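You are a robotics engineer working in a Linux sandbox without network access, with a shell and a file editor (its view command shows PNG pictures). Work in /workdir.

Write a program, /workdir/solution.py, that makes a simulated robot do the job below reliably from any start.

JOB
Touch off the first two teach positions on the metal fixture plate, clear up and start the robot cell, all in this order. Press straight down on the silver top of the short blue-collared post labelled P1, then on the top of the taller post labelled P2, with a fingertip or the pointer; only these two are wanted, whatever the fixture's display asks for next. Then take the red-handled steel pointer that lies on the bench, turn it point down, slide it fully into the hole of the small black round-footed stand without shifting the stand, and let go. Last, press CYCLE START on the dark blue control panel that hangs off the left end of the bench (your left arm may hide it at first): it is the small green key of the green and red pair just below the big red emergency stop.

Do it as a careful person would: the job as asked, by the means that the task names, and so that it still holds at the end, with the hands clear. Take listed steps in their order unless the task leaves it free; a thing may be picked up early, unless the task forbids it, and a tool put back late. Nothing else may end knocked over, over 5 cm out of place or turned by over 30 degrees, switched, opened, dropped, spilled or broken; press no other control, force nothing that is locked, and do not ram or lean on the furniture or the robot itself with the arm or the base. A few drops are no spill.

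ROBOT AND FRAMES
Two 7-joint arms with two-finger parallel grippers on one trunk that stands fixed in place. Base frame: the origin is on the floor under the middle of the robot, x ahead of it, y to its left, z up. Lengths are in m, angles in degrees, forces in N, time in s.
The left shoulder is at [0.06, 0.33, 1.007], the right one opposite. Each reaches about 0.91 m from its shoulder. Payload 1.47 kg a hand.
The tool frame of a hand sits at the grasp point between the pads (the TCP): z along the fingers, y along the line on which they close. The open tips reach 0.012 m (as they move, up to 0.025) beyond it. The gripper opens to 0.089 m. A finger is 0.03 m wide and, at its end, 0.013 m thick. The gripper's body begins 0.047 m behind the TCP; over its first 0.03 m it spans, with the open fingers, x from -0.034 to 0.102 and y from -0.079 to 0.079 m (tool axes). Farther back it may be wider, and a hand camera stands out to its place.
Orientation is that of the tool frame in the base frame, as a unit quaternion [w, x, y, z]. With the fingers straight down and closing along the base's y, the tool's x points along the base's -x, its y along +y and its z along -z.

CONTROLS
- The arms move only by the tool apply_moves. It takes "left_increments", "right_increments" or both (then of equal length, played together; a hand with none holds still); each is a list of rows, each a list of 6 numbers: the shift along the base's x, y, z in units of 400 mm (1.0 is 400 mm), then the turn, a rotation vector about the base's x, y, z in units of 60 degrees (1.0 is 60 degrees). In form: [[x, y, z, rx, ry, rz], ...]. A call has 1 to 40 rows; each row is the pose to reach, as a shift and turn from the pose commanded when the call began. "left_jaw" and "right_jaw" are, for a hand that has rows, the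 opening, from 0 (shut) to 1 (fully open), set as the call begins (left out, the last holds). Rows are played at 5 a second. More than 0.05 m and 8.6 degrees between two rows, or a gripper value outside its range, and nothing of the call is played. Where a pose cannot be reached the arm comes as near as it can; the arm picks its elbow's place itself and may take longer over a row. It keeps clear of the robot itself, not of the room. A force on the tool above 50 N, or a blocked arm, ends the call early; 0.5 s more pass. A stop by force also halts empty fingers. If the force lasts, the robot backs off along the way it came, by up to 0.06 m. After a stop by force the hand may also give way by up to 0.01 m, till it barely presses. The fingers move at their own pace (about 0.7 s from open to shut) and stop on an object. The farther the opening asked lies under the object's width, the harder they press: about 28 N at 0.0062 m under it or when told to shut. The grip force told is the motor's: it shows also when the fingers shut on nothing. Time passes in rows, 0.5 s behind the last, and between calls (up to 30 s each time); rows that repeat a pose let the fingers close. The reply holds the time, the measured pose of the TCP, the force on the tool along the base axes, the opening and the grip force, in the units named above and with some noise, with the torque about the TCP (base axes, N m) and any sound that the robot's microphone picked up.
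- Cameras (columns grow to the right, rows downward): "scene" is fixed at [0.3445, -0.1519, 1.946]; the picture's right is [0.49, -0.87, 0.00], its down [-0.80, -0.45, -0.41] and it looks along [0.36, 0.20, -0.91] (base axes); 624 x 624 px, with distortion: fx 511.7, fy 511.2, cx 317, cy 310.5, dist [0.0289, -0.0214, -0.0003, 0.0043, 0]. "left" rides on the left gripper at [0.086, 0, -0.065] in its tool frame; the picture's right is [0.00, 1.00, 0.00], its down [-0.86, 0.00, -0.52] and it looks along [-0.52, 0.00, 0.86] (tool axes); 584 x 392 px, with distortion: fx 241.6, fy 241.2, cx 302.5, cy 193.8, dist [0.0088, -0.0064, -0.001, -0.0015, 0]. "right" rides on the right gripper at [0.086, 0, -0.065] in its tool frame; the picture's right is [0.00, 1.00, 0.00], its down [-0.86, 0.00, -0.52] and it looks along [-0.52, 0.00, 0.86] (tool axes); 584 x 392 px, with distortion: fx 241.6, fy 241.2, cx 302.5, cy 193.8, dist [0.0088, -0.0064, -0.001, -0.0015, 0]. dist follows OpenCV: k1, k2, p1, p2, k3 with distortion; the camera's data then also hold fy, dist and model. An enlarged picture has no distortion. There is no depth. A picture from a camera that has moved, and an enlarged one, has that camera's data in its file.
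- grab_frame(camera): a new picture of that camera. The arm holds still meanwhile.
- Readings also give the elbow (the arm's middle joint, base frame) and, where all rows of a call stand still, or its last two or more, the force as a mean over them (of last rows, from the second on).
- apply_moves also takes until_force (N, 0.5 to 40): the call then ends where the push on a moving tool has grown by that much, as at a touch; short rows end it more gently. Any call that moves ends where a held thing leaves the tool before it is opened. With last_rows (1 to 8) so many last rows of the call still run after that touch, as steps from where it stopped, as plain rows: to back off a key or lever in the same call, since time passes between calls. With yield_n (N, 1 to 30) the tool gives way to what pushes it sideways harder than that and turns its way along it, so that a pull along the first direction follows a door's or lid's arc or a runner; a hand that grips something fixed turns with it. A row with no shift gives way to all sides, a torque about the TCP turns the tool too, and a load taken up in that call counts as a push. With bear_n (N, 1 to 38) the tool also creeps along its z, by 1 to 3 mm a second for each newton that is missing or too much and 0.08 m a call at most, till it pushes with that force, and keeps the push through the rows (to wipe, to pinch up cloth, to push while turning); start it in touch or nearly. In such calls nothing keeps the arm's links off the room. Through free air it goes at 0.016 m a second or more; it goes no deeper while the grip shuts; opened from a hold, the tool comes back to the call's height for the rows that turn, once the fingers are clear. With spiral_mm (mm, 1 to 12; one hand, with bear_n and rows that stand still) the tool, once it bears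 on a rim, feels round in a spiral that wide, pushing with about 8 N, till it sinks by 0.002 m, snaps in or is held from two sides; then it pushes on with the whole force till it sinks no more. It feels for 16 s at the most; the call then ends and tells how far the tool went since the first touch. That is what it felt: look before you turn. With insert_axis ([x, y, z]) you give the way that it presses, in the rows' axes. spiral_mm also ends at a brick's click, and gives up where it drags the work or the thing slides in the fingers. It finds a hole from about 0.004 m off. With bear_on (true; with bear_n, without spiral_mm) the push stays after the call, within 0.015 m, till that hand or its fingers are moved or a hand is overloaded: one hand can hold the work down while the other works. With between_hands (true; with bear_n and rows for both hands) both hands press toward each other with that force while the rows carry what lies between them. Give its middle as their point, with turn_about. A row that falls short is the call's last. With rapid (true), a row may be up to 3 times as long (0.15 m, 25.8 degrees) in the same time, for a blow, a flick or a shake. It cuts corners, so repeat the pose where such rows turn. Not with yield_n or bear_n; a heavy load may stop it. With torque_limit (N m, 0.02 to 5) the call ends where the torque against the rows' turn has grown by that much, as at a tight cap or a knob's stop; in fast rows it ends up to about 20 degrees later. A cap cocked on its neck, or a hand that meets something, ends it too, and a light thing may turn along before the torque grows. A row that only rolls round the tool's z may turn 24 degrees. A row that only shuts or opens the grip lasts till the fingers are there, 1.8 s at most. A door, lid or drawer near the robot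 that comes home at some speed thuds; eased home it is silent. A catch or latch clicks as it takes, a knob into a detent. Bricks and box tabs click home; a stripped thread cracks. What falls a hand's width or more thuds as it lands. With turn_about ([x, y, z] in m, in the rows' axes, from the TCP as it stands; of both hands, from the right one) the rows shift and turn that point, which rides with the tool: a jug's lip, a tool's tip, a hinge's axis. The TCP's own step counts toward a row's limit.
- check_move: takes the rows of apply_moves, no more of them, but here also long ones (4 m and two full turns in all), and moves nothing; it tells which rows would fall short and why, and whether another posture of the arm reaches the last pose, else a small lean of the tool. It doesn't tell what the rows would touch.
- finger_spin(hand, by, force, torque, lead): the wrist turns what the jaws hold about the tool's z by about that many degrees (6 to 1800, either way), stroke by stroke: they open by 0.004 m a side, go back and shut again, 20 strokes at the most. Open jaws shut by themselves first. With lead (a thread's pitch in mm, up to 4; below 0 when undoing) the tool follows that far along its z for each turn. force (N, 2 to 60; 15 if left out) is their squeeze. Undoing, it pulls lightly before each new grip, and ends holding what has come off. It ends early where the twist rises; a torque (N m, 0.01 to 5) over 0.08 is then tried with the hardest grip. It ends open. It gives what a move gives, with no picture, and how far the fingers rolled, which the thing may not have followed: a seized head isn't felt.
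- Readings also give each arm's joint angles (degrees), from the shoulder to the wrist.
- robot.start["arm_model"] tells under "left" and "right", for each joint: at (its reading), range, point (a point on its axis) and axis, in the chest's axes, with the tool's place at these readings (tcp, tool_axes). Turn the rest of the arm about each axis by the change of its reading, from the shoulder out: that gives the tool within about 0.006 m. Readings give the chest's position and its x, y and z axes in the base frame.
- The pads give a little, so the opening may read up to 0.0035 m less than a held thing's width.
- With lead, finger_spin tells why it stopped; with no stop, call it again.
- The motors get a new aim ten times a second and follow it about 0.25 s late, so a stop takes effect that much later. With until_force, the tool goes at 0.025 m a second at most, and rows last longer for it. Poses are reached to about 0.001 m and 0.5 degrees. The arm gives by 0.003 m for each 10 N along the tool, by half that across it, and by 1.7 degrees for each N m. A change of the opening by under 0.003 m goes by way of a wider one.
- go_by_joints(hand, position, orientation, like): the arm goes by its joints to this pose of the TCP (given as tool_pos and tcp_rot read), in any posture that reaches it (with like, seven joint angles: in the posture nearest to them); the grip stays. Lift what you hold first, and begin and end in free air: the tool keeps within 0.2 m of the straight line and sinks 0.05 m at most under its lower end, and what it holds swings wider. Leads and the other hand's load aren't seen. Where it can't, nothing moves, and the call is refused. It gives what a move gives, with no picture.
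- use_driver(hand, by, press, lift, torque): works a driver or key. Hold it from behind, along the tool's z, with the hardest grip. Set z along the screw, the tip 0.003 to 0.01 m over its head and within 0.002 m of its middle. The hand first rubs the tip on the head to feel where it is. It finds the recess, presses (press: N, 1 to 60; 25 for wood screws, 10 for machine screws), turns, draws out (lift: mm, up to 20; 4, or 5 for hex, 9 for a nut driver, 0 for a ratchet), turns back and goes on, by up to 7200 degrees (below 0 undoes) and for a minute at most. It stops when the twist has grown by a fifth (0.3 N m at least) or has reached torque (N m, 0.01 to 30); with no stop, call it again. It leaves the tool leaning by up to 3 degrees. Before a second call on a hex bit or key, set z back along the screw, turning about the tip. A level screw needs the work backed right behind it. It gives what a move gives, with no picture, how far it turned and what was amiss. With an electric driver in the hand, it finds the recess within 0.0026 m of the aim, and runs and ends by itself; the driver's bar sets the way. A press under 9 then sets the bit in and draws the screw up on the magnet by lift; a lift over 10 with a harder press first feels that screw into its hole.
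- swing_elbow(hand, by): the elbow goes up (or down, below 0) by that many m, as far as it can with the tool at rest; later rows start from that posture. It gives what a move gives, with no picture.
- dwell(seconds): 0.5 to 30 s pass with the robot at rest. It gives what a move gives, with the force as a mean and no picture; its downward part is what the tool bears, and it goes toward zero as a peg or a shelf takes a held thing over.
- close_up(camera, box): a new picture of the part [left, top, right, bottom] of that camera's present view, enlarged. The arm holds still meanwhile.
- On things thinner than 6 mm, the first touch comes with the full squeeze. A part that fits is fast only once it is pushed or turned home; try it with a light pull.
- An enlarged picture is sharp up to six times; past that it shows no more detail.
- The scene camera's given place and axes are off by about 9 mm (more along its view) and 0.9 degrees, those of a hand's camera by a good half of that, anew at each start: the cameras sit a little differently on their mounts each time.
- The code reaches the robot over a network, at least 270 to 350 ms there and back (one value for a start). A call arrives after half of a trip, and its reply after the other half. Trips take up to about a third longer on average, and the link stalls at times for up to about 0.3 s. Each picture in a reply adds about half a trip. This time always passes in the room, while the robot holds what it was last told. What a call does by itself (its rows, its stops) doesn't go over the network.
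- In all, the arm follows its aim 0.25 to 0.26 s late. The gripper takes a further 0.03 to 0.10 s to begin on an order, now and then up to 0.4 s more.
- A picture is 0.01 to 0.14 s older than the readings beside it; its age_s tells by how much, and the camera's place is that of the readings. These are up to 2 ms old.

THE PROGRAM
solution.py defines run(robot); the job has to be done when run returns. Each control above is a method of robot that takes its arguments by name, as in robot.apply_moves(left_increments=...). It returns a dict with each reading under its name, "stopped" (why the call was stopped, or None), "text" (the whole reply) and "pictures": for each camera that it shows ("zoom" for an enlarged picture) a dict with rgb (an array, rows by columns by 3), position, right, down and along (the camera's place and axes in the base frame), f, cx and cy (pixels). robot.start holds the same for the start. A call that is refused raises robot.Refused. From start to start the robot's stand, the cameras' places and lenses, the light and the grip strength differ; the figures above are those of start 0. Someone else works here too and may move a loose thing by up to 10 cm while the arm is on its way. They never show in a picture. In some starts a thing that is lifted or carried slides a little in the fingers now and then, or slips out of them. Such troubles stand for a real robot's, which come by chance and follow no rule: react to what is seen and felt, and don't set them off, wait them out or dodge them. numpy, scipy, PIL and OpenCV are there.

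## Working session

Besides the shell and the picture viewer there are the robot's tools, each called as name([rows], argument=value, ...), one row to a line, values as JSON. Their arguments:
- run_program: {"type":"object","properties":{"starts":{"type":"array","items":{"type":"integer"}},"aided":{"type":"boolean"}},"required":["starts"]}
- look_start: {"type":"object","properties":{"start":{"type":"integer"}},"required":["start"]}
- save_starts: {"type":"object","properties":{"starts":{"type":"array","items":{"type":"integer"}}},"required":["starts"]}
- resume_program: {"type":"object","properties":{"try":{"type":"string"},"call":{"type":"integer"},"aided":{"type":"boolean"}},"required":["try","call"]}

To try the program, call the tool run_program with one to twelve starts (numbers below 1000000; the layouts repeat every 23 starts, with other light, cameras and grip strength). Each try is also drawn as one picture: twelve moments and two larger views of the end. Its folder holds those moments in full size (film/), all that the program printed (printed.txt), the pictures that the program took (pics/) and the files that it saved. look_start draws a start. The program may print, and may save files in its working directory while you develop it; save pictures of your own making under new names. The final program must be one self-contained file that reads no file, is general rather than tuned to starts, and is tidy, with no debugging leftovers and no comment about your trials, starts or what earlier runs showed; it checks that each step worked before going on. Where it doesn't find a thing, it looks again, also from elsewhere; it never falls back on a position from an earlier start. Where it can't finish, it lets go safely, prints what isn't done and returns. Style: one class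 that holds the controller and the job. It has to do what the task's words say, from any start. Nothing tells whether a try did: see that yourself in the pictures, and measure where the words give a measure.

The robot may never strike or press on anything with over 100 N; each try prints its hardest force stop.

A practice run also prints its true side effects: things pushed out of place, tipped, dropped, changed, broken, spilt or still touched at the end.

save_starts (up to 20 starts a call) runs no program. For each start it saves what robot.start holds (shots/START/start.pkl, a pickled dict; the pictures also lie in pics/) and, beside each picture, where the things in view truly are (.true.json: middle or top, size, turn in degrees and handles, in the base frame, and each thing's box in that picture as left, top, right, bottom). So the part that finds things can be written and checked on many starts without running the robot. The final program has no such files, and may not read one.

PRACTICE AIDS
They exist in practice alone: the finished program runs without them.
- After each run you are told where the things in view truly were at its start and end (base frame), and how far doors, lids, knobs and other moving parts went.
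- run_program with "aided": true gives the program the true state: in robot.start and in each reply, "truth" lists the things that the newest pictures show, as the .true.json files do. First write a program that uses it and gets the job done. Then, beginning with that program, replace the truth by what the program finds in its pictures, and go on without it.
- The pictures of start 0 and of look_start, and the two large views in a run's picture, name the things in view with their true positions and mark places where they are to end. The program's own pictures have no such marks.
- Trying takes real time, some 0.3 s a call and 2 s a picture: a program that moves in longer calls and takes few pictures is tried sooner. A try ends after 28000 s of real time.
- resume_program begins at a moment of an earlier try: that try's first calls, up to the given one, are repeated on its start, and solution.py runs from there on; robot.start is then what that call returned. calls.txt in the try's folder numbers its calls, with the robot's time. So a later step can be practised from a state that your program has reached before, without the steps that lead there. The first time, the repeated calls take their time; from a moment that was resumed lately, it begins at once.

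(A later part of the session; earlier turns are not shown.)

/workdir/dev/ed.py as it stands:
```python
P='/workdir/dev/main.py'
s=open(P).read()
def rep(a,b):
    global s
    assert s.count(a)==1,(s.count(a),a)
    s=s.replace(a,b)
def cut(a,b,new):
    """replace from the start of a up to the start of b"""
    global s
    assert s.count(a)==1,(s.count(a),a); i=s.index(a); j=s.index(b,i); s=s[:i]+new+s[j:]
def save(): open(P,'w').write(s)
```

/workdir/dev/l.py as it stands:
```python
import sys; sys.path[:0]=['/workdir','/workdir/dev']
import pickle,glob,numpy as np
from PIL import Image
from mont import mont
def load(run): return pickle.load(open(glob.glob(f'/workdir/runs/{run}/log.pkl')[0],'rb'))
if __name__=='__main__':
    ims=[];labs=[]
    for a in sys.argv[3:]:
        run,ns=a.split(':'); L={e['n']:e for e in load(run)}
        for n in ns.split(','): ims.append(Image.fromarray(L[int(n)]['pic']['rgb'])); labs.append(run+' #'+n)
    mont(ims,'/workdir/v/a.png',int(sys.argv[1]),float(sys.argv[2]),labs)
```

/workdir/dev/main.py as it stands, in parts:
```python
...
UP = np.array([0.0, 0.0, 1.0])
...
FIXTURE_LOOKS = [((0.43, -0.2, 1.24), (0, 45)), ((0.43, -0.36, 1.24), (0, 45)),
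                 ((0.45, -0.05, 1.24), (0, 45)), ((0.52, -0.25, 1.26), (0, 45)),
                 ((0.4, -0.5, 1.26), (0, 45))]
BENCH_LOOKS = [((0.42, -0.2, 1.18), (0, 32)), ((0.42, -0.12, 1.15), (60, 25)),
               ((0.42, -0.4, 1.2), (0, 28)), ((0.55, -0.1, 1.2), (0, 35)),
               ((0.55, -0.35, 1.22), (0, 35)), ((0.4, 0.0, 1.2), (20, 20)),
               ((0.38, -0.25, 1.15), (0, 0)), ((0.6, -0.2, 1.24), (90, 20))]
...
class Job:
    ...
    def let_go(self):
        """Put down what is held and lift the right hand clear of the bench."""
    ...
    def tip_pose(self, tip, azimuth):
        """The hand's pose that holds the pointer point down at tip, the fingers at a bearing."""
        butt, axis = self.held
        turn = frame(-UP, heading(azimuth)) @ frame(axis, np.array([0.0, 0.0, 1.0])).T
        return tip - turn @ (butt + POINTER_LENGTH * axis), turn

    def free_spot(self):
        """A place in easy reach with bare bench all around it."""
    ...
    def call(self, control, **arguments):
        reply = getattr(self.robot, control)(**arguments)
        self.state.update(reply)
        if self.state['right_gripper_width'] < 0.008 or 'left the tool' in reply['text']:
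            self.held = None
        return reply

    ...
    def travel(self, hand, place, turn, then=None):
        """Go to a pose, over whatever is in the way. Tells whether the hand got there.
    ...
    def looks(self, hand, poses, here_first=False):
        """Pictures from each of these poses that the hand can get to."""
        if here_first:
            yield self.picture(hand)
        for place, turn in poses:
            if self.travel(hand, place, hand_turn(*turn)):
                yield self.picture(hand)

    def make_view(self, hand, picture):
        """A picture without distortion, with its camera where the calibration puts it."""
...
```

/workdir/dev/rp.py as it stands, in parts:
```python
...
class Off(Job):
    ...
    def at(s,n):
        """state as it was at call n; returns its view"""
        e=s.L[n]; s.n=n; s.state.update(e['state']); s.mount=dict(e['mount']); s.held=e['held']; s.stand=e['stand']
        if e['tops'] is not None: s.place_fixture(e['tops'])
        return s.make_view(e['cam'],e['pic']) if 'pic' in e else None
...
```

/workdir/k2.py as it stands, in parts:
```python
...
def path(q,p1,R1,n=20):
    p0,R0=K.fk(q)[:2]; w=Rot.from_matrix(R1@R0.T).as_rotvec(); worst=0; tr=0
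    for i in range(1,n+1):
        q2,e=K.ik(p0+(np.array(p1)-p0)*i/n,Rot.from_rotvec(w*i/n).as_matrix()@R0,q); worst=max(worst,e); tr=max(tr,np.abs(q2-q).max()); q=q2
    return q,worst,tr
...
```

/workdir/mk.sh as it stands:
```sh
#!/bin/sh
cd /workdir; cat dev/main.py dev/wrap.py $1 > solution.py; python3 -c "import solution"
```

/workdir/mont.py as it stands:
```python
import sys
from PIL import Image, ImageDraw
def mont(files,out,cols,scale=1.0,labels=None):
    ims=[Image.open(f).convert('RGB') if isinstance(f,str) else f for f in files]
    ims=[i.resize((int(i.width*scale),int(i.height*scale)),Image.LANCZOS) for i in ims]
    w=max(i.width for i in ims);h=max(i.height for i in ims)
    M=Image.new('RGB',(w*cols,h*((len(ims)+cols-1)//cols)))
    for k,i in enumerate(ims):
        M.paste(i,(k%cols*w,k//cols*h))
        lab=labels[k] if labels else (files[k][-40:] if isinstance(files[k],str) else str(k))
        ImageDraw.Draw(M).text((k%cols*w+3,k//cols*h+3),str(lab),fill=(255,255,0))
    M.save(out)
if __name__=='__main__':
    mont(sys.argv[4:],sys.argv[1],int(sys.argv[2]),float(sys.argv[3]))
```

View /workdir/v/a.png

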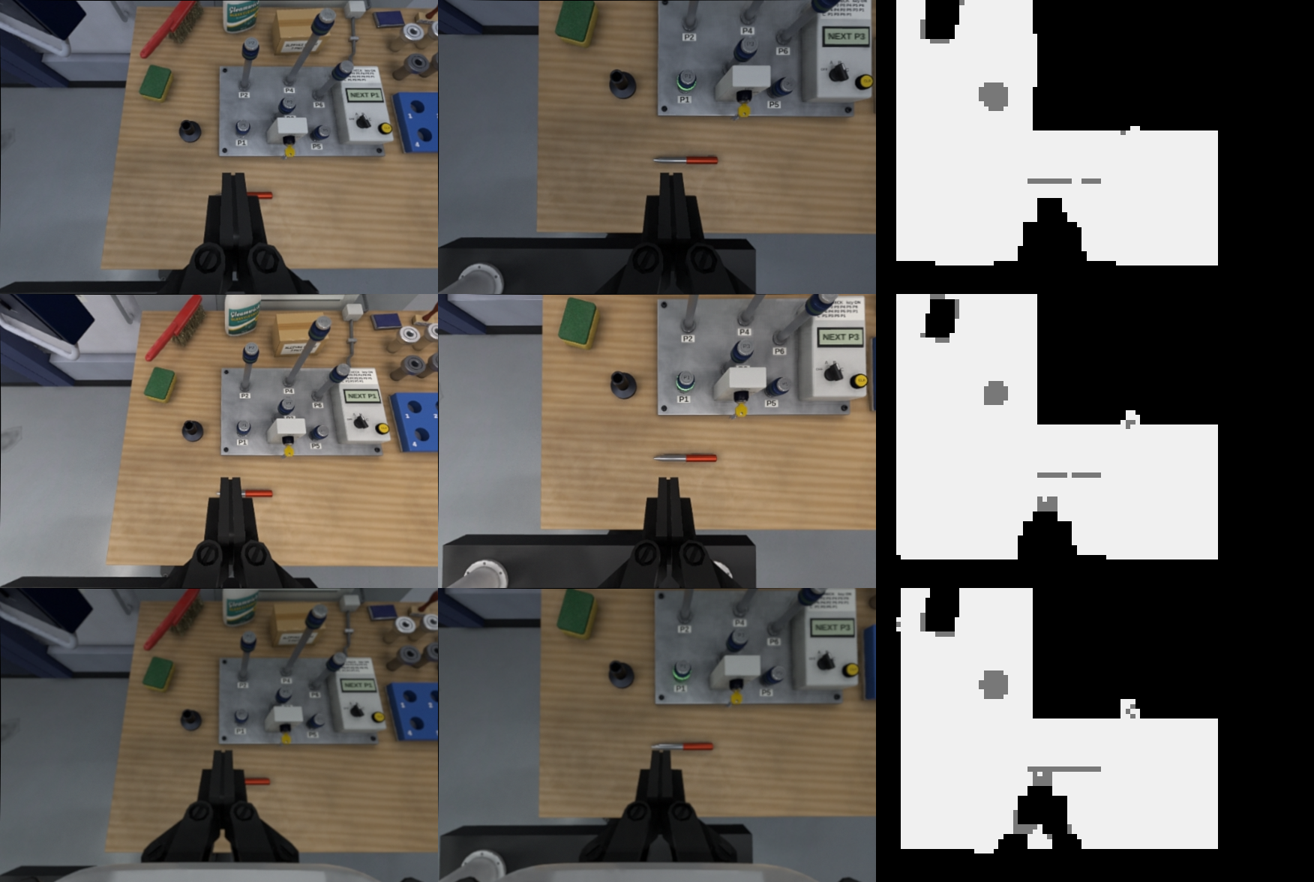

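```bash
cd /workdir && cp dev/main.py dev/main_v1.py && cat > /tmp/e.py <<'E'
import sys; sys.path[:0]=['dev']
import ed
from ed import rep,cut,save
rep("""        for view in self.looks('right', FIXTURE_LOOKS):
            self.overviews.append(view)
""","""        for view in self.looks('right', FIXTURE_LOOKS):
""")
rep("""        for view in self.looks('right', BENCH_LOOKS):
            self.overviews.append(view)
""","""        for view in self.looks('right', BENCH_LOOKS):
""")
rep("""        return self.make_view(hand, self.call('grab_frame', camera=hand)['pictures'][hand])
""","""        view = self.make_view(hand, self.call('grab_frame', camera=hand)['pictures'][hand])
        if hand == 'right' and self.held is None:
            self.overviews.append(view)
        return view
""")
rep("""        self.travel('right', *self.tip_pose(self.free_spot() + 0.04 * UP, -30))
        for _ in range(6):""","""        self.travel('right', *self.tip_pose(self.free_spot() + 0.04 * UP, -30))
        for _ in range(4):""")
rep("""            except (RuntimeError, self.robot.Refused) as trouble:
                self.let_go()""","""            except (RuntimeError, ValueError, cv2.error, self.robot.Refused) as trouble:
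                self.let_go()""")
save()
E
python3 /tmp/e.py; cat > /tmp/t.py <<'E'
import sys; sys.path[:0]=['/workdir/dev']
from rp import *
import os
for run in sorted(os.listdir('runs')):
    if run[:3] not in('011','013','014','017'): continue
    J=Off(run)
    first=min(n for n,e in J.L.items() if 'insert' in e['stack'] or 'lay_down' in e['stack'])
    ov=[n for n,e in J.L.items() if e['control']=='grab_frame' and e['cam']=='right' and n<first]
    J.overviews=[J.at(n) for n in ov]; J.at(first)
    print(run,len(ov),J.free_spot(),J.tops[0])
E
python3 /tmp/t.py
```

```text
011_start10 4 [ 0.43   -0.17    0.8493] [ 0.5946 -0.2899  0.9243]
011_start11 4 [ 0.41   -0.2     0.8487] [ 0.5948 -0.2405  0.9237]
011_start2 5 [ 0.41   -0.2     0.8487] [ 0.5954 -0.2405  0.9237]
011_start7 4 [ 0.42   -0.18    0.8486] [ 0.5951 -0.289   0.9236]
011_start8 4 [ 0.41   -0.2     0.8494] [ 0.595  -0.24    0.9244]
011_start9 4 [ 0.46   -0.2     0.8485] [ 0.6453 -0.2392  0.9235]
013_start12 4 [ 0.47   -0.2     0.8495] [ 0.645  -0.2407  0.9245]
013_start13 4 [ 0.43   -0.17    0.8492] [ 0.5952 -0.2901  0.9242]
013_start14 4 [ 0.41   -0.2     0.8485] [ 0.5948 -0.2404  0.9235]
013_start15 4 [ 0.43 -0.17  0.85] [ 0.595  -0.2904  0.925 ]
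013_start16 4 [ 0.41   -0.2     0.8487] [ 0.5948 -0.2398  0.9237]
013_start17 4 [ 0.41   -0.2     0.8493] [ 0.5949 -0.2402  0.9243]
013_start18 6 [ 0.41   -0.2     0.8491] [ 0.5949 -0.2402  0.9241]
013_start9 6 [ 0.46   -0.2     0.8494] [ 0.6451 -0.2394  0.9244]
014_start19 4 [ 0.41   -0.2     0.8494] [ 0.5948 -0.2405  0.9244]
014_start20 4 [ 0.41 -0.2   0.85] [ 0.5951 -0.2395  0.925 ]
017_start15 4 [ 0.43   -0.17    0.8492] [ 0.595  -0.2899  0.9242]
017_start16 5 [ 0.42   -0.2     0.8478] [ 0.5949 -0.2397  0.9228]
017_start21 4 [ 0.41   -0.2     0.8492] [ 0.5948 -0.2407  0.9242]
```

```bash
cd /workdir && ./mk.sh
```

```text
(no output)
```

run_program(starts=[22,45,58,64,78,81])

```text
start 22: the program ran to its end; ended at 193 s after 131 calls; force stops 0; side effects: none; picture: runs/018_start22/film.png
truly, at the start (base frame, m): touch pad one middle [0.595, -0.24, 0.921], slid to -0.0 (shut 0.0, open 0.005); touch pad two middle [0.735, -0.25, 1.021], slid to -0.0 (shut 0.0, open 0.005); teach pointer middle [0.43, -0.243, 0.859], turned 0.0 degrees; pointer stand top [0.6, -0.1, 0.854], turned -90.0 degrees; cycle start key middle [0.83, 0.274, 1.118], slid to -0.0 (shut 0.0, open 0.002); fixture key middle [0.537, -0.34, 0.941], turned -3.0 degrees; fixture key switch middle [0.551, -0.34, 0.941], turned to 90.0 degrees (shut 0.0, open 90.0); plain spare fixture key middle [0.521, -0.339, 0.909], turned to 0.0 degrees (shut 0.0, open 80.0)
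truly, at the end (base frame, m): touch pad one middle [0.595, -0.24, 0.921], slid to -0.0 (shut 0.0, open 0.005); touch pad two middle [0.735, -0.25, 1.021], slid to -0.0 (shut 0.0, open 0.005); teach pointer middle [0.599, -0.103, 0.926], turned 60.0 degrees; pointer stand top [0.6, -0.1, 0.854], turned -90.0 degrees; cycle start key middle [0.83, 0.274, 1.118], slid to -0.0 (shut 0.0, open 0.002); setup key ring middle [0.834, 0.372, 1.089], turned to 0.0 degrees (shut 0.0, open 360.0); control emergency stop middle [0.795, 0.27, 1.192], slid to 0.0 (shut 0.0, open 0.006); black spare setup key middle [0.834, 0.372, 1.07], turned to -0.0 degrees (shut 0.0, open 80.0); setup key middle [0.849, 0.365, 1.1], turned -116.0 degrees; cycle stop key middle [0.818, 0.249, 1.118], slid to -0.0 (shut 0.0, open 0.002); setup key switch middle [0.861, 0.359, 1.1], turned to -0.0 degrees (shut 0.0, open 90.0); alarm off button middle [0.838, 0.299, 1.04], slid to -0.0 (shut 0.0, open 0.004); count zero key middle [0.858, 0.331, 1.15], slid to -0.0 (shut 0.0, open 0.002); lower out button middle [0.853, 0.33, 1.04], slid to -0.0 (shut 0.0, open 0.004); reset key middle [0.855, 0.325, 1.195], slid to -0.0 (shut 0.0, open 0.002); feed stop key middle [0.87, 0.356, 1.15], slid to -0.0 (shut 0.0, open 0.002)
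truly, parts that move: touch pad one slides from 0 (shut) to 5 (open) mm: -0 at the start, -0 to 5 on the way, -0 at the end; touch pad two slides from 0 (shut) to 5 (open) mm: -0 at the start, -0 to 5 on the way, -0 at the end; cycle start key slides from 0 (shut) to 2 (open) mm: -0 at the start, -0 to 1.6 on the way, -0 at the end; fixture key switch turns from 0 (shut) to 90 (open) degrees: 90 at the start, 90 to 90 on the way, 90 at the end; plain spare fixture key turns from 0 (shut) to 80 (open) degrees: 0 at the start, 0 to 0 on the way, 0 at the end; control emergency stop slides from 0 (shut) to 6 (open) mm: 0 at the start, 0 to 0 on the way, 0 at the end; cycle stop key slides from 0 (shut) to 2 (open) mm: -0 at the start, -0 to -0 on the way, -0 at the end; del key slides from 0 (shut) to 2 (open) mm: -0 at the start, -0 to -0 on the way, -0 at the end
Done: P1 and P2 touched off, pointer in its stand, CYCLE START pressed.
calls 106 t 192.8

start 45: the program ran to its end; ended at 201 s after 132 calls; force stops 0; side effects: none; picture: runs/018_start45/film.png
truly, at the start (base frame, m): touch pad one middle [0.595, -0.24, 0.921], slid to -0.0 (shut 0.0, open 0.005); touch pad two middle [0.735, -0.25, 1.021], slid to -0.0 (shut 0.0, open 0.005); teach pointer middle [0.43, -0.242, 0.859], turned 0.0 degrees; pointer stand top [0.6, -0.1, 0.854], turned -90.0 degrees; cycle start key middle [0.83, 0.274, 1.118], slid to -0.0 (shut 0.0, open 0.002); fixture key middle [0.537, -0.34, 0.941], turned -3.0 degrees; fixture key switch middle [0.551, -0.34, 0.941], turned to 90.0 degrees (shut 0.0, open 90.0); plain spare fixture key middle [0.521, -0.339, 0.909], turned to 0.0 degrees (shut 0.0, open 80.0); touch pad three middle [0.635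, -0.34, 0.961], slid to -0.0 (shut 0.0, open 0.005)
truly, at the end (base frame, m): touch pad one middle [0.595, -0.24, 0.921], slid to -0.0 (shut 0.0, open 0.005); touch pad two middle [0.735, -0.25, 1.021], slid to -0.0 (shut 0.0, open 0.005); teach pointer middle [0.598, -0.099, 0.926], turned 60.0 degrees; pointer stand top [0.6, -0.1, 0.854], turned -90.0 degrees; cycle start key middle [0.83, 0.274, 1.118], slid to -0.0 (shut 0.0, open 0.002); setup key ring middle [0.834, 0.373, 1.089], turned to 0.0 degrees (shut 0.0, open 360.0); control emergency stop middle [0.795, 0.271, 1.192], slid to 0.0 (shut 0.0, open 0.006); black spare setup key middle [0.834, 0.373, 1.07], turned to -0.0 degrees (shut 0.0, open 80.0); setup key middle [0.849, 0.365, 1.1], turned -116.0 degrees; cycle stop key middle [0.818, 0.249, 1.118], slid to -0.0 (shut 0.0, open 0.002); setup key switch middle [0.861, 0.36, 1.1], turned to -0.0 degrees (shut 0.0, open 90.0); count zero key middle [0.858, 0.331, 1.15], slid to -0.0 (shut 0.0, open 0.002); alarm off button middle [0.838, 0.3, 1.04], slid to -0.0 (shut 0.0, open 0.004); lower out button middle [0.853, 0.331, 1.04], slid to -0.0 (shut 0.0, open 0.004); reset key middle [0.855, 0.325, 1.195], slid to -0.0 (shut 0.0, open 0.002); feed stop key middle [0.87, 0.357, 1.15], slid to -0.0 (shut 0.0, open 0.002)
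truly, parts that move: touch pad one slides from 0 (shut) to 5 (open) mm: -0 at the start, -0 to 5 on the way, -0 at the end; touch pad two slides from 0 (shut) to 5 (open) mm: -0 at the start, -0 to 5 on the way, -0 at the end; cycle start key slides from 0 (shut) to 2 (open) mm: -0 at the start, -0 to 1.6 on the way, -0 at the end; fixture key switch turns from 0 (shut) to 90 (open) degrees: 90 at the start, 90 to 90 on the way, 90 at the end; plain spare fixture key turns from 0 (shut) to 80 (open) degrees: 0 at the start, 0 to 0 on the way, 0 at the end; touch pad three slides from 0 (shut) to 5 (open) mm: -0 at the start, -0 to -0 on the way, -0 at the end; control emergency stop slides from 0 (shut) to 6 (open) mm: 0 at the start, 0 to 0 on the way, 0 at the end; cycle stop key slides from 0 (shut) to 2 (open) mm: -0 at the start, -0 to -0 on the way, -0 at the end
Done: P1 and P2 touched off, pointer in its stand, CYCLE START pressed.
calls 107 t 200.4

start 58: the program ran to its end; ended at 19 s after 22 calls; force stops 0; side effects: none; picture: runs/018_start58/film.png
truly, at the start (base frame, m): touch pad one middle [0.645, -0.24, 0.921], slid to -0.0 (shut 0.0, open 0.005); touch pad two middle [0.785, -0.25, 1.021], slid to -0.0 (shut 0.0, open 0.005); teach pointer middle [0.48, -0.242, 0.859], turned 0.0 degrees; pointer stand top [0.65, -0.1, 0.854], turned -90.0 degrees
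truly, at the end (base frame, m): touch pad one middle [0.645, -0.24, 0.921], slid to -0.0 (shut 0.0, open 0.005); touch pad two middle [0.785, -0.25, 1.021], slid to -0.0 (shut 0.0, open 0.005); teach pointer middle [0.48, -0.242, 0.859], turned 0.0 degrees; pointer stand top [0.65, -0.1, 0.854], turned -90.0 degrees; cycle start key middle [0.88, 0.274, 1.118], slid to -0.0 (shut 0.0, open 0.002); control emergency stop middle [0.845, 0.271, 1.192], slid to 0.0 (shut 0.0, open 0.006); setup key ring middle [0.884, 0.373, 1.089], turned to 0.0 degrees (shut 0.0, open 360.0); black spare setup key middle [0.884, 0.373, 1.07], turned to -0.0 degrees (shut 0.0, open 80.0); setup key middle [0.899, 0.365, 1.1], turned -116.0 degrees; cycle stop key middle [0.868, 0.249, 1.118], slid to -0.0 (shut 0.0, open 0.002); count zero key middle [0.908, 0.331, 1.15], slid to -0.0 (shut 0.0, open 0.002); setup key switch middle [0.911, 0.36, 1.1], turned to -0.0 degrees (shut 0.0, open 90.0); reset key middle [0.905, 0.325, 1.195], slid to -0.0 (shut 0.0, open 0.002); alarm off button middle [0.888, 0.3, 1.04], slid to -0.0 (shut 0.0, open 0.004); feed stop key middle [0.92, 0.357, 1.15], slid to -0.0 (shut 0.0, open 0.002); lamp test key middle [0.905, 0.325, 1.24], slid to -0.0 (shut 0.0, open 0.002)
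truly, parts that move: touch pad one slides from 0 (shut) to 5 (open) mm: -0 at the start, -0 to -0 on the way, -0 at the end; touch pad two slides from 0 (shut) to 5 (open) mm: -0 at the start, -0 to -0 on the way, -0 at the end; control emergency stop slides from 0 (shut) to 6 (open) mm: 0 at the start, 0 to 0 on the way, 0 at the end; del key slides from 0 (shut) to 2 (open) mm: -0 at the start, -0 to -0 on the way, -0 at the end; black spare setup key turns from 0 (shut) to 80 (open) degrees: -0 at the start, -0 to -0 on the way, -0 at the end; letter u key slides from 0 (shut) to 2 (open) mm: -0 at the start, -0 to -0 on the way, -0 at the end; lamp test key slides from 0 (shut) to 2 (open) mm: -0 at the start, -0 to -0 on the way, -0 at the end; alarm off button slides from 0 (shut) to 4 (open) mm: -0 at the start, -0 to -0 on the way, -0 at the end
Stopped: the posts P1 and P2 were not found.
Not done: touch off P1; touch off P2; put the pointer into its stand; press CYCLE START.
calls 6 t 13.7

start 64: the program ran to its end; ended at 203 s after 131 calls; force stops 0; side effects: none; picture: runs/018_start64/film.png
truly, at the start (base frame, m): touch pad one middle [0.595, -0.24, 0.921], slid to -0.0 (shut 0.0, open 0.005); touch pad two middle [0.735, -0.25, 1.021], slid to -0.0 (shut 0.0, open 0.005); teach pointer middle [0.43, -0.243, 0.859], turned 0.0 degrees; pointer stand top [0.6, -0.1, 0.854], turned -90.0 degrees; cycle start key middle [0.83, 0.274, 1.118], slid to -0.0 (shut 0.0, open 0.002); fixture key middle [0.537, -0.34, 0.941], turned -3.0 degrees; fixture key switch middle [0.551, -0.34, 0.941], turned to 90.0 degrees (shut 0.0, open 90.0); plain spare fixture key middle [0.521, -0.339, 0.909], turned to 0.0 degrees (shut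 0.0, open 80.0); touch pad three middle [0.635, -0.34, 0.961], slid to -0.0 (shut 0.0, open 0.005)
truly, at the end (base frame, m): touch pad one middle [0.595, -0.24, 0.921], slid to -0.0 (shut 0.0, open 0.005); touch pad two middle [0.735, -0.25, 1.021], slid to -0.0 (shut 0.0, open 0.005); teach pointer middle [0.597, -0.099, 0.926], turned 60.0 degrees; pointer stand top [0.6, -0.1, 0.854], turned -90.0 degrees; cycle start key middle [0.83, 0.274, 1.118], slid to -0.0 (shut 0.0, open 0.002); setup key ring middle [0.834, 0.372, 1.089], turned to 0.0 degrees (shut 0.0, open 360.0); control emergency stop middle [0.795, 0.27, 1.192], slid to 0.0 (shut 0.0, open 0.006); black spare setup key middle [0.834, 0.372, 1.07], turned to -0.0 degrees (shut 0.0, open 80.0); setup key middle [0.849, 0.365, 1.1], turned -116.0 degrees; cycle stop key middle [0.818, 0.249, 1.118], slid to -0.0 (shut 0.0, open 0.002); setup key switch middle [0.861, 0.359, 1.1], turned to -0.0 degrees (shut 0.0, open 90.0); alarm off button middle [0.838, 0.299, 1.04], slid to -0.0 (shut 0.0, open 0.004); count zero key middle [0.858, 0.331, 1.15], slid to -0.0 (shut 0.0, open 0.002); lower out button middle [0.853, 0.33, 1.04], slid to -0.0 (shut 0.0, open 0.004); reset key middle [0.855, 0.325, 1.195], slid to -0.0 (shut 0.0, open 0.002); feed stop key middle [0.87, 0.356, 1.15], slid to -0.0 (shut 0.0, open 0.002)
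truly, parts that move: touch pad one slides from 0 (shut) to 5 (open) mm: -0 at the start, -0 to 5 on the way, -0 at the end; touch pad two slides from 0 (shut) to 5 (open) mm: -0 at the start, -0 to 5 on the way, -0 at the end; cycle start key slides from 0 (shut) to 2 (open) mm: -0 at the start, -0 to 1.6 on the way, -0 at the end; fixture key switch turns from 0 (shut) to 90 (open) degrees: 90 at the start, 90 to 90 on the way, 90 at the end; plain spare fixture key turns from 0 (shut) to 80 (open) degrees: 0 at the start, 0 to 0 on the way, 0 at the end; touch pad three slides from 0 (shut) to 5 (open) mm: -0 at the start, -0 to -0 on the way, -0 at the end; control emergency stop slides from 0 (shut) to 6 (open) mm: 0 at the start, 0 to 0 on the way, 0 at the end; cycle stop key slides from 0 (shut) to 2 (open) mm: -0 at the start, -0 to -0 on the way, -0 at the end
Done: P1 and P2 touched off, pointer in its stand, CYCLE START pressed.
calls 106 t 203.0

start 78: the program ran to its end; ended at 317 s after 204 calls; force stops 0; side effects: none; picture: runs/018_start78/film.png
truly, at the start (base frame, m): touch pad one middle [0.645, -0.24, 0.921], slid to -0.0 (shut 0.0, open 0.005); touch pad two middle [0.785, -0.25, 1.021], slid to -0.0 (shut 0.0, open 0.005); teach pointer middle [0.48, -0.242, 0.859], turned 0.0 degrees; pointer stand top [0.65, -0.1, 0.854], turned -90.0 degrees; cycle start key middle [0.88, 0.274, 1.118], slid to -0.0 (shut 0.0, open 0.002); fixture key middle [0.587, -0.34, 0.941], turned -3.0 degrees; fixture key switch middle [0.601, -0.34, 0.941], turned to 90.0 degrees (shut 0.0, open 90.0); plain spare fixture key middle [0.571, -0.339, 0.909], turned to 0.0 degrees (shut 0.0, open 80.0)
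truly, at the end (base frame, m): touch pad one middle [0.645, -0.24, 0.921], slid to -0.0 (shut 0.0, open 0.005); touch pad two middle [0.785, -0.25, 1.021], slid to -0.0 (shut 0.0, open 0.005); teach pointer middle [0.652, -0.098, 0.927], turned -25.0 degrees; pointer stand top [0.65, -0.1, 0.854], turned -90.0 degrees; cycle start key middle [0.88, 0.274, 1.118], slid to -0.0 (shut 0.0, open 0.002); setup key ring middle [0.884, 0.373, 1.089], turned to 0.0 degrees (shut 0.0, open 360.0); control emergency stop middle [0.845, 0.271, 1.192], slid to 0.0 (shut 0.0, open 0.006); black spare setup key middle [0.884, 0.373, 1.07], turned to -0.0 degrees (shut 0.0, open 80.0); setup key middle [0.899, 0.365, 1.1], turned -116.0 degrees; cycle stop key middle [0.868, 0.249, 1.118], slid to -0.0 (shut 0.0, open 0.002); setup key switch middle [0.911, 0.36, 1.1], turned to -0.0 degrees (shut 0.0, open 90.0); alarm off button middle [0.888, 0.3, 1.04], slid to -0.0 (shut 0.0, open 0.004); count zero key middle [0.908, 0.331, 1.15], slid to -0.0 (shut 0.0, open 0.002); lower out button middle [0.903, 0.331, 1.04], slid to -0.0 (shut 0.0, open 0.004); reset key middle [0.905, 0.325, 1.195], slid to -0.0 (shut 0.0, open 0.002); feed stop key middle [0.92, 0.357, 1.15], slid to -0.0 (shut 0.0, open 0.002)
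truly, parts that move: touch pad one slides from 0 (shut) to 5 (open) mm: -0 at the start, -0 to 5 on the way, -0 at the end; touch pad two slides from 0 (shut) to 5 (open) mm: -0 at the start, -0 to 5 on the way, -0 at the end; cycle start key slides from 0 (shut) to 2 (open) mm: -0 at the start, -0 to 1.6 on the way, -0 at the end; fixture key switch turns from 0 (shut) to 90 (open) degrees: 90 at the start, 90 to 90 on the way, 90 at the end; plain spare fixture key turns from 0 (shut) to 80 (open) degrees: 0 at the start, 0 to 0 on the way, 0 at the end; control emergency stop slides from 0 (shut) to 6 (open) mm: 0 at the start, 0 to 0 on the way, 0 at the end; cycle stop key slides from 0 (shut) to 2 (open) mm: -0 at the start, -0 to -0 on the way, -0 at the end; del key slides from 0 (shut) to 2 (open) mm: -0 at the start, -0 to -0 on the way, -0 at the end
Done: P1 and P2 touched off, pointer in its stand, CYCLE START pressed.
calls 166 t 317.2

start 81: the program ran to its end; ended at 204 s after 139 calls; force stops 0; side effects: none; picture: runs/018_start81/film.png
truly, at the start (base frame, m): touch pad one middle [0.645, -0.24, 0.921], slid to -0.0 (shut 0.0, open 0.005); touch pad two middle [0.785, -0.25, 1.021], slid to -0.0 (shut 0.0, open 0.005); teach pointer middle [0.48, -0.243, 0.859], turned 0.0 degrees; pointer stand top [0.65, -0.1, 0.854], turned -90.0 degrees
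truly, at the end (base frame, m): touch pad one middle [0.645, -0.24, 0.921], slid to -0.0 (shut 0.0, open 0.005); touch pad two middle [0.785, -0.25, 1.021], slid to -0.0 (shut 0.0, open 0.005); teach pointer middle [0.647, -0.099, 0.926], turned 61.0 degrees; pointer stand top [0.65, -0.1, 0.854], turned -90.0 degrees; cycle start key middle [0.88, 0.274, 1.118], slid to -0.0 (shut 0.0, open 0.002); setup key ring middle [0.884, 0.372, 1.089], turned to 0.0 degrees (shut 0.0, open 360.0); control emergency stop middle [0.845, 0.27, 1.192], slid to 0.0 (shut 0.0, open 0.006); black spare setup key middle [0.884, 0.372, 1.07], turned to -0.0 degrees (shut 0.0, open 80.0); setup key middle [0.899, 0.365, 1.1], turned -116.0 degrees; cycle stop key middle [0.868, 0.249, 1.118], slid to -0.0 (shut 0.0, open 0.002); setup key switch middle [0.911, 0.359, 1.1], turned to -0.0 degrees (shut 0.0, open 90.0); alarm off button middle [0.888, 0.299, 1.04], slid to -0.0 (shut 0.0, open 0.004); count zero key middle [0.908, 0.331, 1.15], slid to -0.0 (shut 0.0, open 0.002); lower out button middle [0.903, 0.33, 1.04], slid to -0.0 (shut 0.0, open 0.004); reset key middle [0.905, 0.325, 1.195], slid to -0.0 (shut 0.0, open 0.002); feed stop key middle [0.92, 0.356, 1.15], slid to -0.0 (shut 0.0, open 0.002)
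truly, parts that move: touch pad one slides from 0 (shut) to 5 (open) mm: -0 at the start, -0 to 5 on the way, -0 at the end; touch pad two slides from 0 (shut) to 5 (open) mm: -0 at the start, -0 to 4.7 on the way, -0 at the end; control emergency stop slides from 0 (shut) to 6 (open) mm: 0 at the start, 0 to 0 on the way, 0 at the end; cycle stop key slides from 0 (shut) to 2 (open) mm: -0 at the start, -0 to -0 on the way, -0 at the end; del key slides from 0 (shut) to 2 (open) mm: -0 at the start, -0 to -0 on the way, -0 at the end; black spare setup key turns from 0 (shut) to 80 (open) degrees: -0 at the start, -0 to -0 on the way, -0 at the end; = key slides from 0 (shut) to 2 (open) mm: -0 at the start, -0 to -0 on the way, -0 at the end; reset key slides from 0 (shut) to 2 (open) mm: -0 at the start, -0 to -0 on the way, -0 at the end
Done: P1 and P2 touched off, pointer in its stand, CYCLE START pressed.
calls 108 t 203.9
```

```bash
cd /workdir && cat runs/018_start58/trace.txt | cut -c1-200; cat runs/018_start58/calls.txt | cut -c1-260 | head -30; python3 dev/sm.py 018 | cut -c1-260
```

```text
#1 t2 apply_moves r [0.2478, -0.5557, 1.2882] F[0.3, -0.5, -0.1] w0.0 el1.30 j7 132
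#2 t5 apply_moves l [0.3041, 0.1009, 1.255] F[0.2, 0.0, -1.5] w0.0 el1.30 j7 -138
travel left (0.55,0.42,1.15) R(-15,90,-15)
 =in_reach True
 #3 t8 apply_moves l [0.3856, 0.208, 1.2205] F[-0.6, 0.5, 0.3] w0.0 el1.26 j7 -102
 #4 t11 apply_moves l [0.4679, 0.3131, 1.1848] F[-0.3, -0.1, -0.4] w0.0 el1.23 j7 -78
 #5 t14 apply_moves l [0.5506, 0.4209, 1.1496] F[-0.1, 0.9, -0.5] w0.0 el1.12 j7 -85
=travel True
#6 t14 grab_frame
find_posts 
 travel right (0.43,-0.2,1.24) R(0,45,0)
  =in_reach False
  =in_reach False
  =in_reach False
 =travel False
 travel right (0.43,-0.36,1.24) R(0,45,0)
  =in_reach False
  =in_reach False
  =in_reach False
 =travel False
 travel right (0.45,-0.05,1.24) R(0,45,0)
  =in_reach False
  =in_reach False
  =in_reach False
 =travel False
 travel right (0.52,-0.25,1.26) R(0,45,0)
  =in_reach False
  =in_reach False
  =in_reach False
 =travel False
 travel right (0.4,-0.5,1.26) R(0,45,0)
  =in_reach False
  =in_reach False
  =in_reach False
 =travel False
let_go 
1 2.4 s apply_moves
2 4.8 s apply_moves
3 5.2 s check_move
4 8.0 s apply_moves
5 10.9 s apply_moves
6 13.7 s apply_moves
7 14.0 s grab_frame
8 14.6 s check_move
9 14.9 s check_move
10 15.2 s check_move
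11 15.5 s check_move
12 15.8 s check_move
13 16.1 s check_move
14 16.5 s check_move
15 16.8 s check_move
16 17.1 s check_move
17 17.4 s check_move
18 17.8 s check_move
19 18.2 s check_move
20 18.4 s check_move
21 18.8 s check_move
22 19.1 s check_move
018_start22 106 F7 prT prT A((40,1,0.038),T) pickT mhT mhT hovT inT STT prT | Done:
018_start45 107 F4 prT prT A((40,1,0.038),T) pickT mhT mhT hovT inT STT prT | Done:
018_start58 6 F2 LETGO | Stopp
018_start64 106 F6 prT prT A((40,1,0.038),T) pickT mhT mhT hovT inT STT prT | Done:
018_start78 166 F5 prT prT msF A((40,1,0.038),T) pickT A((0,1,0.055),F) pickF LAY A((40,1,0.038),T) pickT LOST#91 STOP#91 A((0,1,0.055),F) pickF LAY A((40,1,0.038),T) pickT mhT mhT hovT inT STT prT | Done:
018_start81 108 F6 prT prT msF A((40,1,0.038),T) pickT mhT mhT hovT inT STT prT | Done:
```

View /workdir/runs/018_start58/film.png

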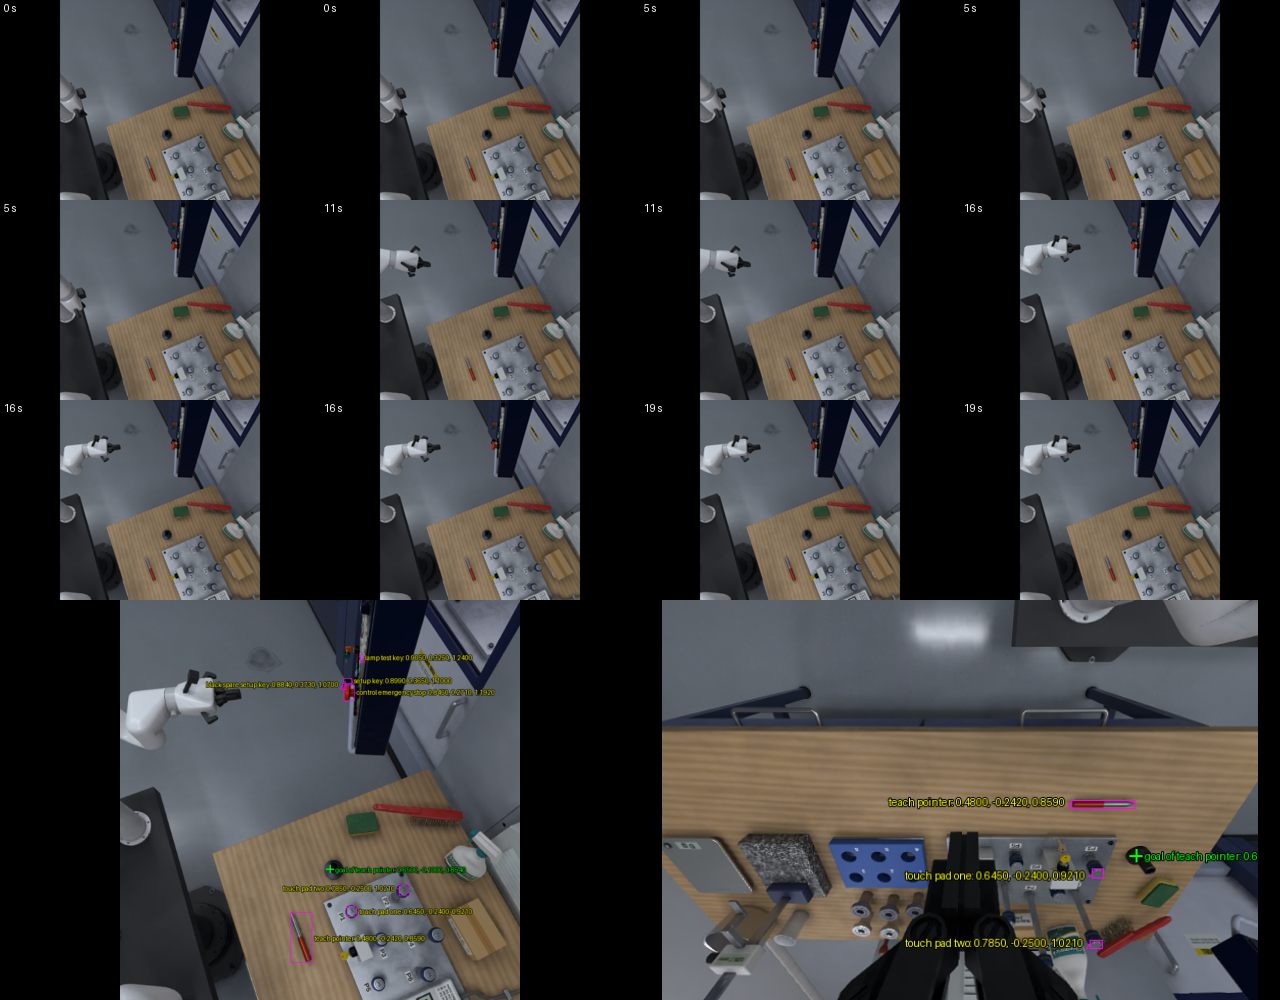

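```bash
cd /workdir && cat > dev/poses.py <<'E'
import pickle,glob,numpy as np,sys
np.set_printoptions(precision=2,suppress=True,linewidth=200)
fs=sorted(glob.glob('shots/*/start.pkl'),key=lambda f:int(f.split('/')[1]))
R=[]
for f in fs:
    s=pickle.load(open(f,'rb')); R.append((int(f.split('/')[1]),s['left_tool_pos'],s['right_tool_pos'],s['left_joint angles'],s['right_joint angles'],s['left_tcp_rot'],s['right_tcp_rot'],s['left_gripper_width']))
for k in (1,2,3,4,5,6): a=np.array([r[k] for r in R]); print(k,a.min(0),a.max(0))
for r in R:
    if r[3][6]>0 or r[4][6]>0 or r[1][1]>0.25 or r[2][1]<-0.25: print(r[0],np.array(r[1]),np.array(r[2]),r[3][6],r[4][6])
print(len(R)); print({h:[j['range'] for j in s['arm_model'][h]['joints']] if 'joints' in s['arm_model'][h] else s['arm_model'][h] for h in('left','right')})
E
python3 dev/poses.py | cut -c1-900; python3 - <<'E'
import pickle
L=pickle.load(open('/workdir/runs/018_start58/log.pkl','rb'))
print(L[0]['state']['right_joint angles'],L[0]['state']['right_tcp_rot'])
E
```

```text
1 [0.3  0.03 1.25] [0.46 0.14 1.32]
2 [ 0.26 -0.26  1.25] [ 0.35 -0.14  1.32]
3 [  24.9  -15.7  -23.    30.8   -6.3  111.3 -147.7] [  61.7   19.7   16.3   84.     2.5  134.2 -131.1]
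4 [  40.6  -32.6  -31.5   67.4  -19.7  112.8 -142.2] [  86.1  -13.    -1.    91.2   -0.2  126.7 -132.4]
5 [-0.  0.  1. -0.] [0. 0. 1. 0.]
6 [0. 0. 1. 0.] [0. 0. 1. 0.]
36 [0.31 0.09 1.25] [ 0.3  -0.26  1.3 ] -137.1 -142.2
40
{'left': {'at': [61.68, -12.28, -22.99, 79.6, -5.2, 111.62, -142.76], 'range': [[-175.0, 175.0], [-116.0, 118.0], [-175.0, 175.0], [-3.0, 181.0], [-175.0, 175.0], [-95.0, 178.0], [-175.0, 175.0]], 'point': [[0.06, 0.33, 0.0], [0.06, 0.33, 0.0], [0.0304, 0.3849, 0.2863], [0.0709, 0.353, 0.2966], [0.3058, 0.183, 0.4947], [0.3058, 0.183, 0.4947], [0.3664, 0.1371, 0.3977]], 'axis': [[0.0, 0.0, -1.0], [0.8803, 0.4744, 0.0], [0.1009, -0.1872, -0.9771], [0.6294, 0.7727, -0.0831], [-0.7397, 0.5628, -0.369], [0.6052, 0.7961, 0.0012], [-0.0011, -0.0006, 1.0]], 'slides': [False, False, False, False, False, False, False], 'tcp': [0.3665, 0.1372, 0.2479], 'tool_axes': [[-1.0, 0.0001, -0.0011], [0.0001, 1.0, 0.0006], [0.0011, 0.0006, -1.0]]}, 'right': {'at': [74.21, -26.85, -28.91, 88.32, -13.96, 114.91, -138.0], 'range': [[-175.0, 175.0], [-116.0, 118.0], [-175.0, 175.0], [-3.0, 181.0], [-175.0, 175.
[-43.0, -18.8, -4.6, 79.8, -1.7, 119.0, 131.8] [0.0, 0.0, 1.0, 0.0]
```

save_starts(starts=[58,200,201,202,203,204,205,206,207,208,209,210,211,212,213,214,215,216,217,218])

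```text
shots/58: start.pkl, pics/000_scene.true.json, pics/000_right.true.json, pics/000_left.true.json
shots/200: start.pkl, pics/000_scene.true.json, pics/000_right.true.json, pics/000_left.true.json
shots/201: start.pkl, pics/000_scene.true.json, pics/000_right.true.json, pics/000_left.true.json
shots/202: start.pkl, pics/000_scene.true.json, pics/000_right.true.json, pics/000_left.true.json
shots/203: start.pkl, pics/000_scene.true.json, pics/000_right.true.json, pics/000_left.true.json
shots/204: start.pkl, pics/000_scene.true.json, pics/000_right.true.json, pics/000_left.true.json
shots/205: start.pkl, pics/000_scene.true.json, pics/000_right.true.json, pics/000_left.true.json
shots/206: start.pkl, pics/000_scene.true.json, pics/000_right.true.json, pics/000_left.true.json
shots/207: start.pkl, pics/000_scene.true.json, pics/000_right.true.json, pics/000_left.true.json
shots/208: start.pkl, pics/000_scene.true.json, pics/000_right.true.json, pics/000_left.true.json
shots/209: start.pkl, pics/000_scene.true.json, pics/000_right.true.json, pics/000_left.true.json
shots/210: start.pkl, pics/000_scene.true.json, pics/000_right.true.json, pics/000_left.true.json
shots/211: start.pkl, pics/000_scene.true.json, pics/000_right.true.json, pics/000_left.true.json
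shots/212: start.pkl, pics/000_scene.true.json, pics/000_right.true.json, pics/000_left.true.json
shots/213: start.pkl, pics/000_scene.true.json, pics/000_right.true.json, pics/000_left.true.json
shots/214: start.pkl, pics/000_scene.true.json, pics/000_right.true.json, pics/000_left.true.json
shots/215: start.pkl, pics/000_scene.true.json, pics/000_right.true.json, pics/000_left.true.json
shots/216: start.pkl, pics/000_scene.true.json, pics/000_right.true.json, pics/000_left.true.json
shots/217: start.pkl, pics/000_scene.true.json, pics/000_right.true.json, pics/000_left.true.json
shots/218: start.pkl, pics/000_scene.true.json, pics/000_right.true.json, pics/000_left.true.json
```

save_starts(starts=[219,220,221,222,223,224,225,226,227,228,229,230,231,232,233,234,235,236,237,238])

```text
shots/219: start.pkl, pics/000_scene.true.json, pics/000_right.true.json, pics/000_left.true.json
shots/220: start.pkl, pics/000_scene.true.json, pics/000_right.true.json, pics/000_left.true.json
shots/221: start.pkl, pics/000_scene.true.json, pics/000_right.true.json, pics/000_left.true.json
shots/222: start.pkl, pics/000_scene.true.json, pics/000_right.true.json, pics/000_left.true.json
shots/223: start.pkl, pics/000_scene.true.json, pics/000_right.true.json, pics/000_left.true.json
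shots/224: start.pkl, pics/000_scene.true.json, pics/000_right.true.json, pics/000_left.true.json
shots/225: start.pkl, pics/000_scene.true.json, pics/000_right.true.json, pics/000_left.true.json
shots/226: start.pkl, pics/000_scene.true.json, pics/000_right.true.json, pics/000_left.true.json
shots/227: start.pkl, pics/000_scene.true.json, pics/000_right.true.json, pics/000_left.true.json
shots/228: start.pkl, pics/000_scene.true.json, pics/000_right.true.json, pics/000_left.true.json
shots/229: start.pkl, pics/000_scene.true.json, pics/000_right.true.json, pics/000_left.true.json
shots/230: start.pkl, pics/000_scene.true.json, pics/000_right.true.json, pics/000_left.true.json
shots/231: start.pkl, pics/000_scene.true.json, pics/000_right.true.json, pics/000_left.true.json
shots/232: start.pkl, pics/000_scene.true.json, pics/000_right.true.json, pics/000_left.true.json
shots/233: start.pkl, pics/000_scene.true.json, pics/000_right.true.json, pics/000_left.true.json
shots/234: start.pkl, pics/000_scene.true.json, pics/000_right.true.json, pics/000_left.true.json
shots/235: start.pkl, pics/000_scene.true.json, pics/000_right.true.json, pics/000_left.true.json
shots/236: start.pkl, pics/000_scene.true.json, pics/000_right.true.json, pics/000_left.true.json
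shots/237: start.pkl, pics/000_scene.true.json, pics/000_right.true.json, pics/000_left.true.json
shots/238: start.pkl, pics/000_scene.true.json, pics/000_right.true.json, pics/000_left.true.json
```

save_starts(starts=[239,240,241,242,243,244,245,246,247,248,249,250,251,252,253,254,255,256,257,258])

```text
shots/239: start.pkl, pics/000_scene.true.json, pics/000_right.true.json, pics/000_left.true.json
shots/240: start.pkl, pics/000_scene.true.json, pics/000_right.true.json, pics/000_left.true.json
shots/241: start.pkl, pics/000_scene.true.json, pics/000_right.true.json, pics/000_left.true.json
shots/242: start.pkl, pics/000_scene.true.json, pics/000_right.true.json, pics/000_left.true.json
shots/243: start.pkl, pics/000_scene.true.json, pics/000_right.true.json, pics/000_left.true.json
shots/244: start.pkl, pics/000_scene.true.json, pics/000_right.true.json, pics/000_left.true.json
shots/245: start.pkl, pics/000_scene.true.json, pics/000_right.true.json, pics/000_left.true.json
shots/246: start.pkl, pics/000_scene.true.json, pics/000_right.true.json, pics/000_left.true.json
shots/247: start.pkl, pics/000_scene.true.json, pics/000_right.true.json, pics/000_left.true.json
shots/248: start.pkl, pics/000_scene.true.json, pics/000_right.true.json, pics/000_left.true.json
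shots/249: start.pkl, pics/000_scene.true.json, pics/000_right.true.json, pics/000_left.true.json
shots/250: start.pkl, pics/000_scene.true.json, pics/000_right.true.json, pics/000_left.true.json
shots/251: start.pkl, pics/000_scene.true.json, pics/000_right.true.json, pics/000_left.true.json
shots/252: start.pkl, pics/000_scene.true.json, pics/000_right.true.json, pics/000_left.true.json
shots/253: start.pkl, pics/000_scene.true.json, pics/000_right.true.json, pics/000_left.true.json
shots/254: start.pkl, pics/000_scene.true.json, pics/000_right.true.json, pics/000_left.true.json
shots/255: start.pkl, pics/000_scene.true.json, pics/000_right.true.json, pics/000_left.true.json
shots/256: start.pkl, pics/000_scene.true.json, pics/000_right.true.json, pics/000_left.true.json
shots/257: start.pkl, pics/000_scene.true.json, pics/000_right.true.json, pics/000_left.true.json
shots/258: start.pkl, pics/000_scene.true.json, pics/000_right.true.json, pics/000_left.true.json
```

save_starts(starts=[259,260,261,262,263,264,265,266,267,268,269,270,271,272,273,274,275,276,277,278])

```text
shots/259: start.pkl, pics/000_scene.true.json, pics/000_right.true.json, pics/000_left.true.json
shots/260: start.pkl, pics/000_scene.true.json, pics/000_right.true.json, pics/000_left.true.json
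shots/261: start.pkl, pics/000_scene.true.json, pics/000_right.true.json, pics/000_left.true.json
shots/262: start.pkl, pics/000_scene.true.json, pics/000_right.true.json, pics/000_left.true.json
shots/263: start.pkl, pics/000_scene.true.json, pics/000_right.true.json, pics/000_left.true.json
shots/264: start.pkl, pics/000_scene.true.json, pics/000_right.true.json, pics/000_left.true.json
shots/265: start.pkl, pics/000_scene.true.json, pics/000_right.true.json, pics/000_left.true.json
shots/266: start.pkl, pics/000_scene.true.json, pics/000_right.true.json, pics/000_left.true.json
shots/267: start.pkl, pics/000_scene.true.json, pics/000_right.true.json, pics/000_left.true.json
shots/268: start.pkl, pics/000_scene.true.json, pics/000_right.true.json, pics/000_left.true.json
shots/269: start.pkl, pics/000_scene.true.json, pics/000_right.true.json, pics/000_left.true.json
shots/270: start.pkl, pics/000_scene.true.json, pics/000_right.true.json, pics/000_left.true.json
shots/271: start.pkl, pics/000_scene.true.json, pics/000_right.true.json, pics/000_left.true.json
shots/272: start.pkl, pics/000_scene.true.json, pics/000_right.true.json, pics/000_left.true.json
shots/273: start.pkl, pics/000_scene.true.json, pics/000_right.true.json, pics/000_left.true.json
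shots/274: start.pkl, pics/000_scene.true.json, pics/000_right.true.json, pics/000_left.true.json
shots/275: start.pkl, pics/000_scene.true.json, pics/000_right.true.json, pics/000_left.true.json
shots/276: start.pkl, pics/000_scene.true.json, pics/000_right.true.json, pics/000_left.true.json
shots/277: start.pkl, pics/000_scene.true.json, pics/000_right.true.json, pics/000_left.true.json
shots/278: start.pkl, pics/000_scene.true.json, pics/000_right.true.json, pics/000_left.true.json
```

```bash
cd /workdir && sed -i '$d' dev/poses.py && echo "print(len(R))" >> dev/poses.py && python3 dev/poses.py | cut -c1-200
```

```text
1 [0.3  0.03 1.25] [0.46 0.14 1.32]
2 [ 0.25 -0.56  1.25] [ 0.35 -0.13  1.33]
3 [  24.9  -17.5  -48.6   30.8   -6.3  111.3 -147.7] [  84.4   21.4   16.3   85.6    3.9  134.2 -131.1]
4 [ -43.   -38.6  -32.    67.4  -19.7  112.8 -142.9] [ 86.2 -13.    1.9  94.1   0.6 130.1 134.9]
5 [-0.  0.  1. -0.] [0. 0. 1. 0.]
6 [-0.  0.  1. -0.] [0. 0. 1. 0.]
36 [0.31 0.09 1.25] [ 0.3  -0.26  1.3 ] -137.1 -142.2
58 [0.3  0.1  1.26] [ 0.25 -0.56  1.29] -137.6 131.8
214 [0.31 0.08 1.26] [ 0.3  -0.25  1.25] -135.3 -133.4
220 [0.31 0.07 1.25] [ 0.3  -0.25  1.25] -134.6 -133.4
240 [0.46 0.05 1.26] [ 0.3  -0.25  1.26] -143.0 -138.3
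262 [0.3  0.11 1.26] [ 0.25 -0.56  1.28] -137.7 134.9
120
```

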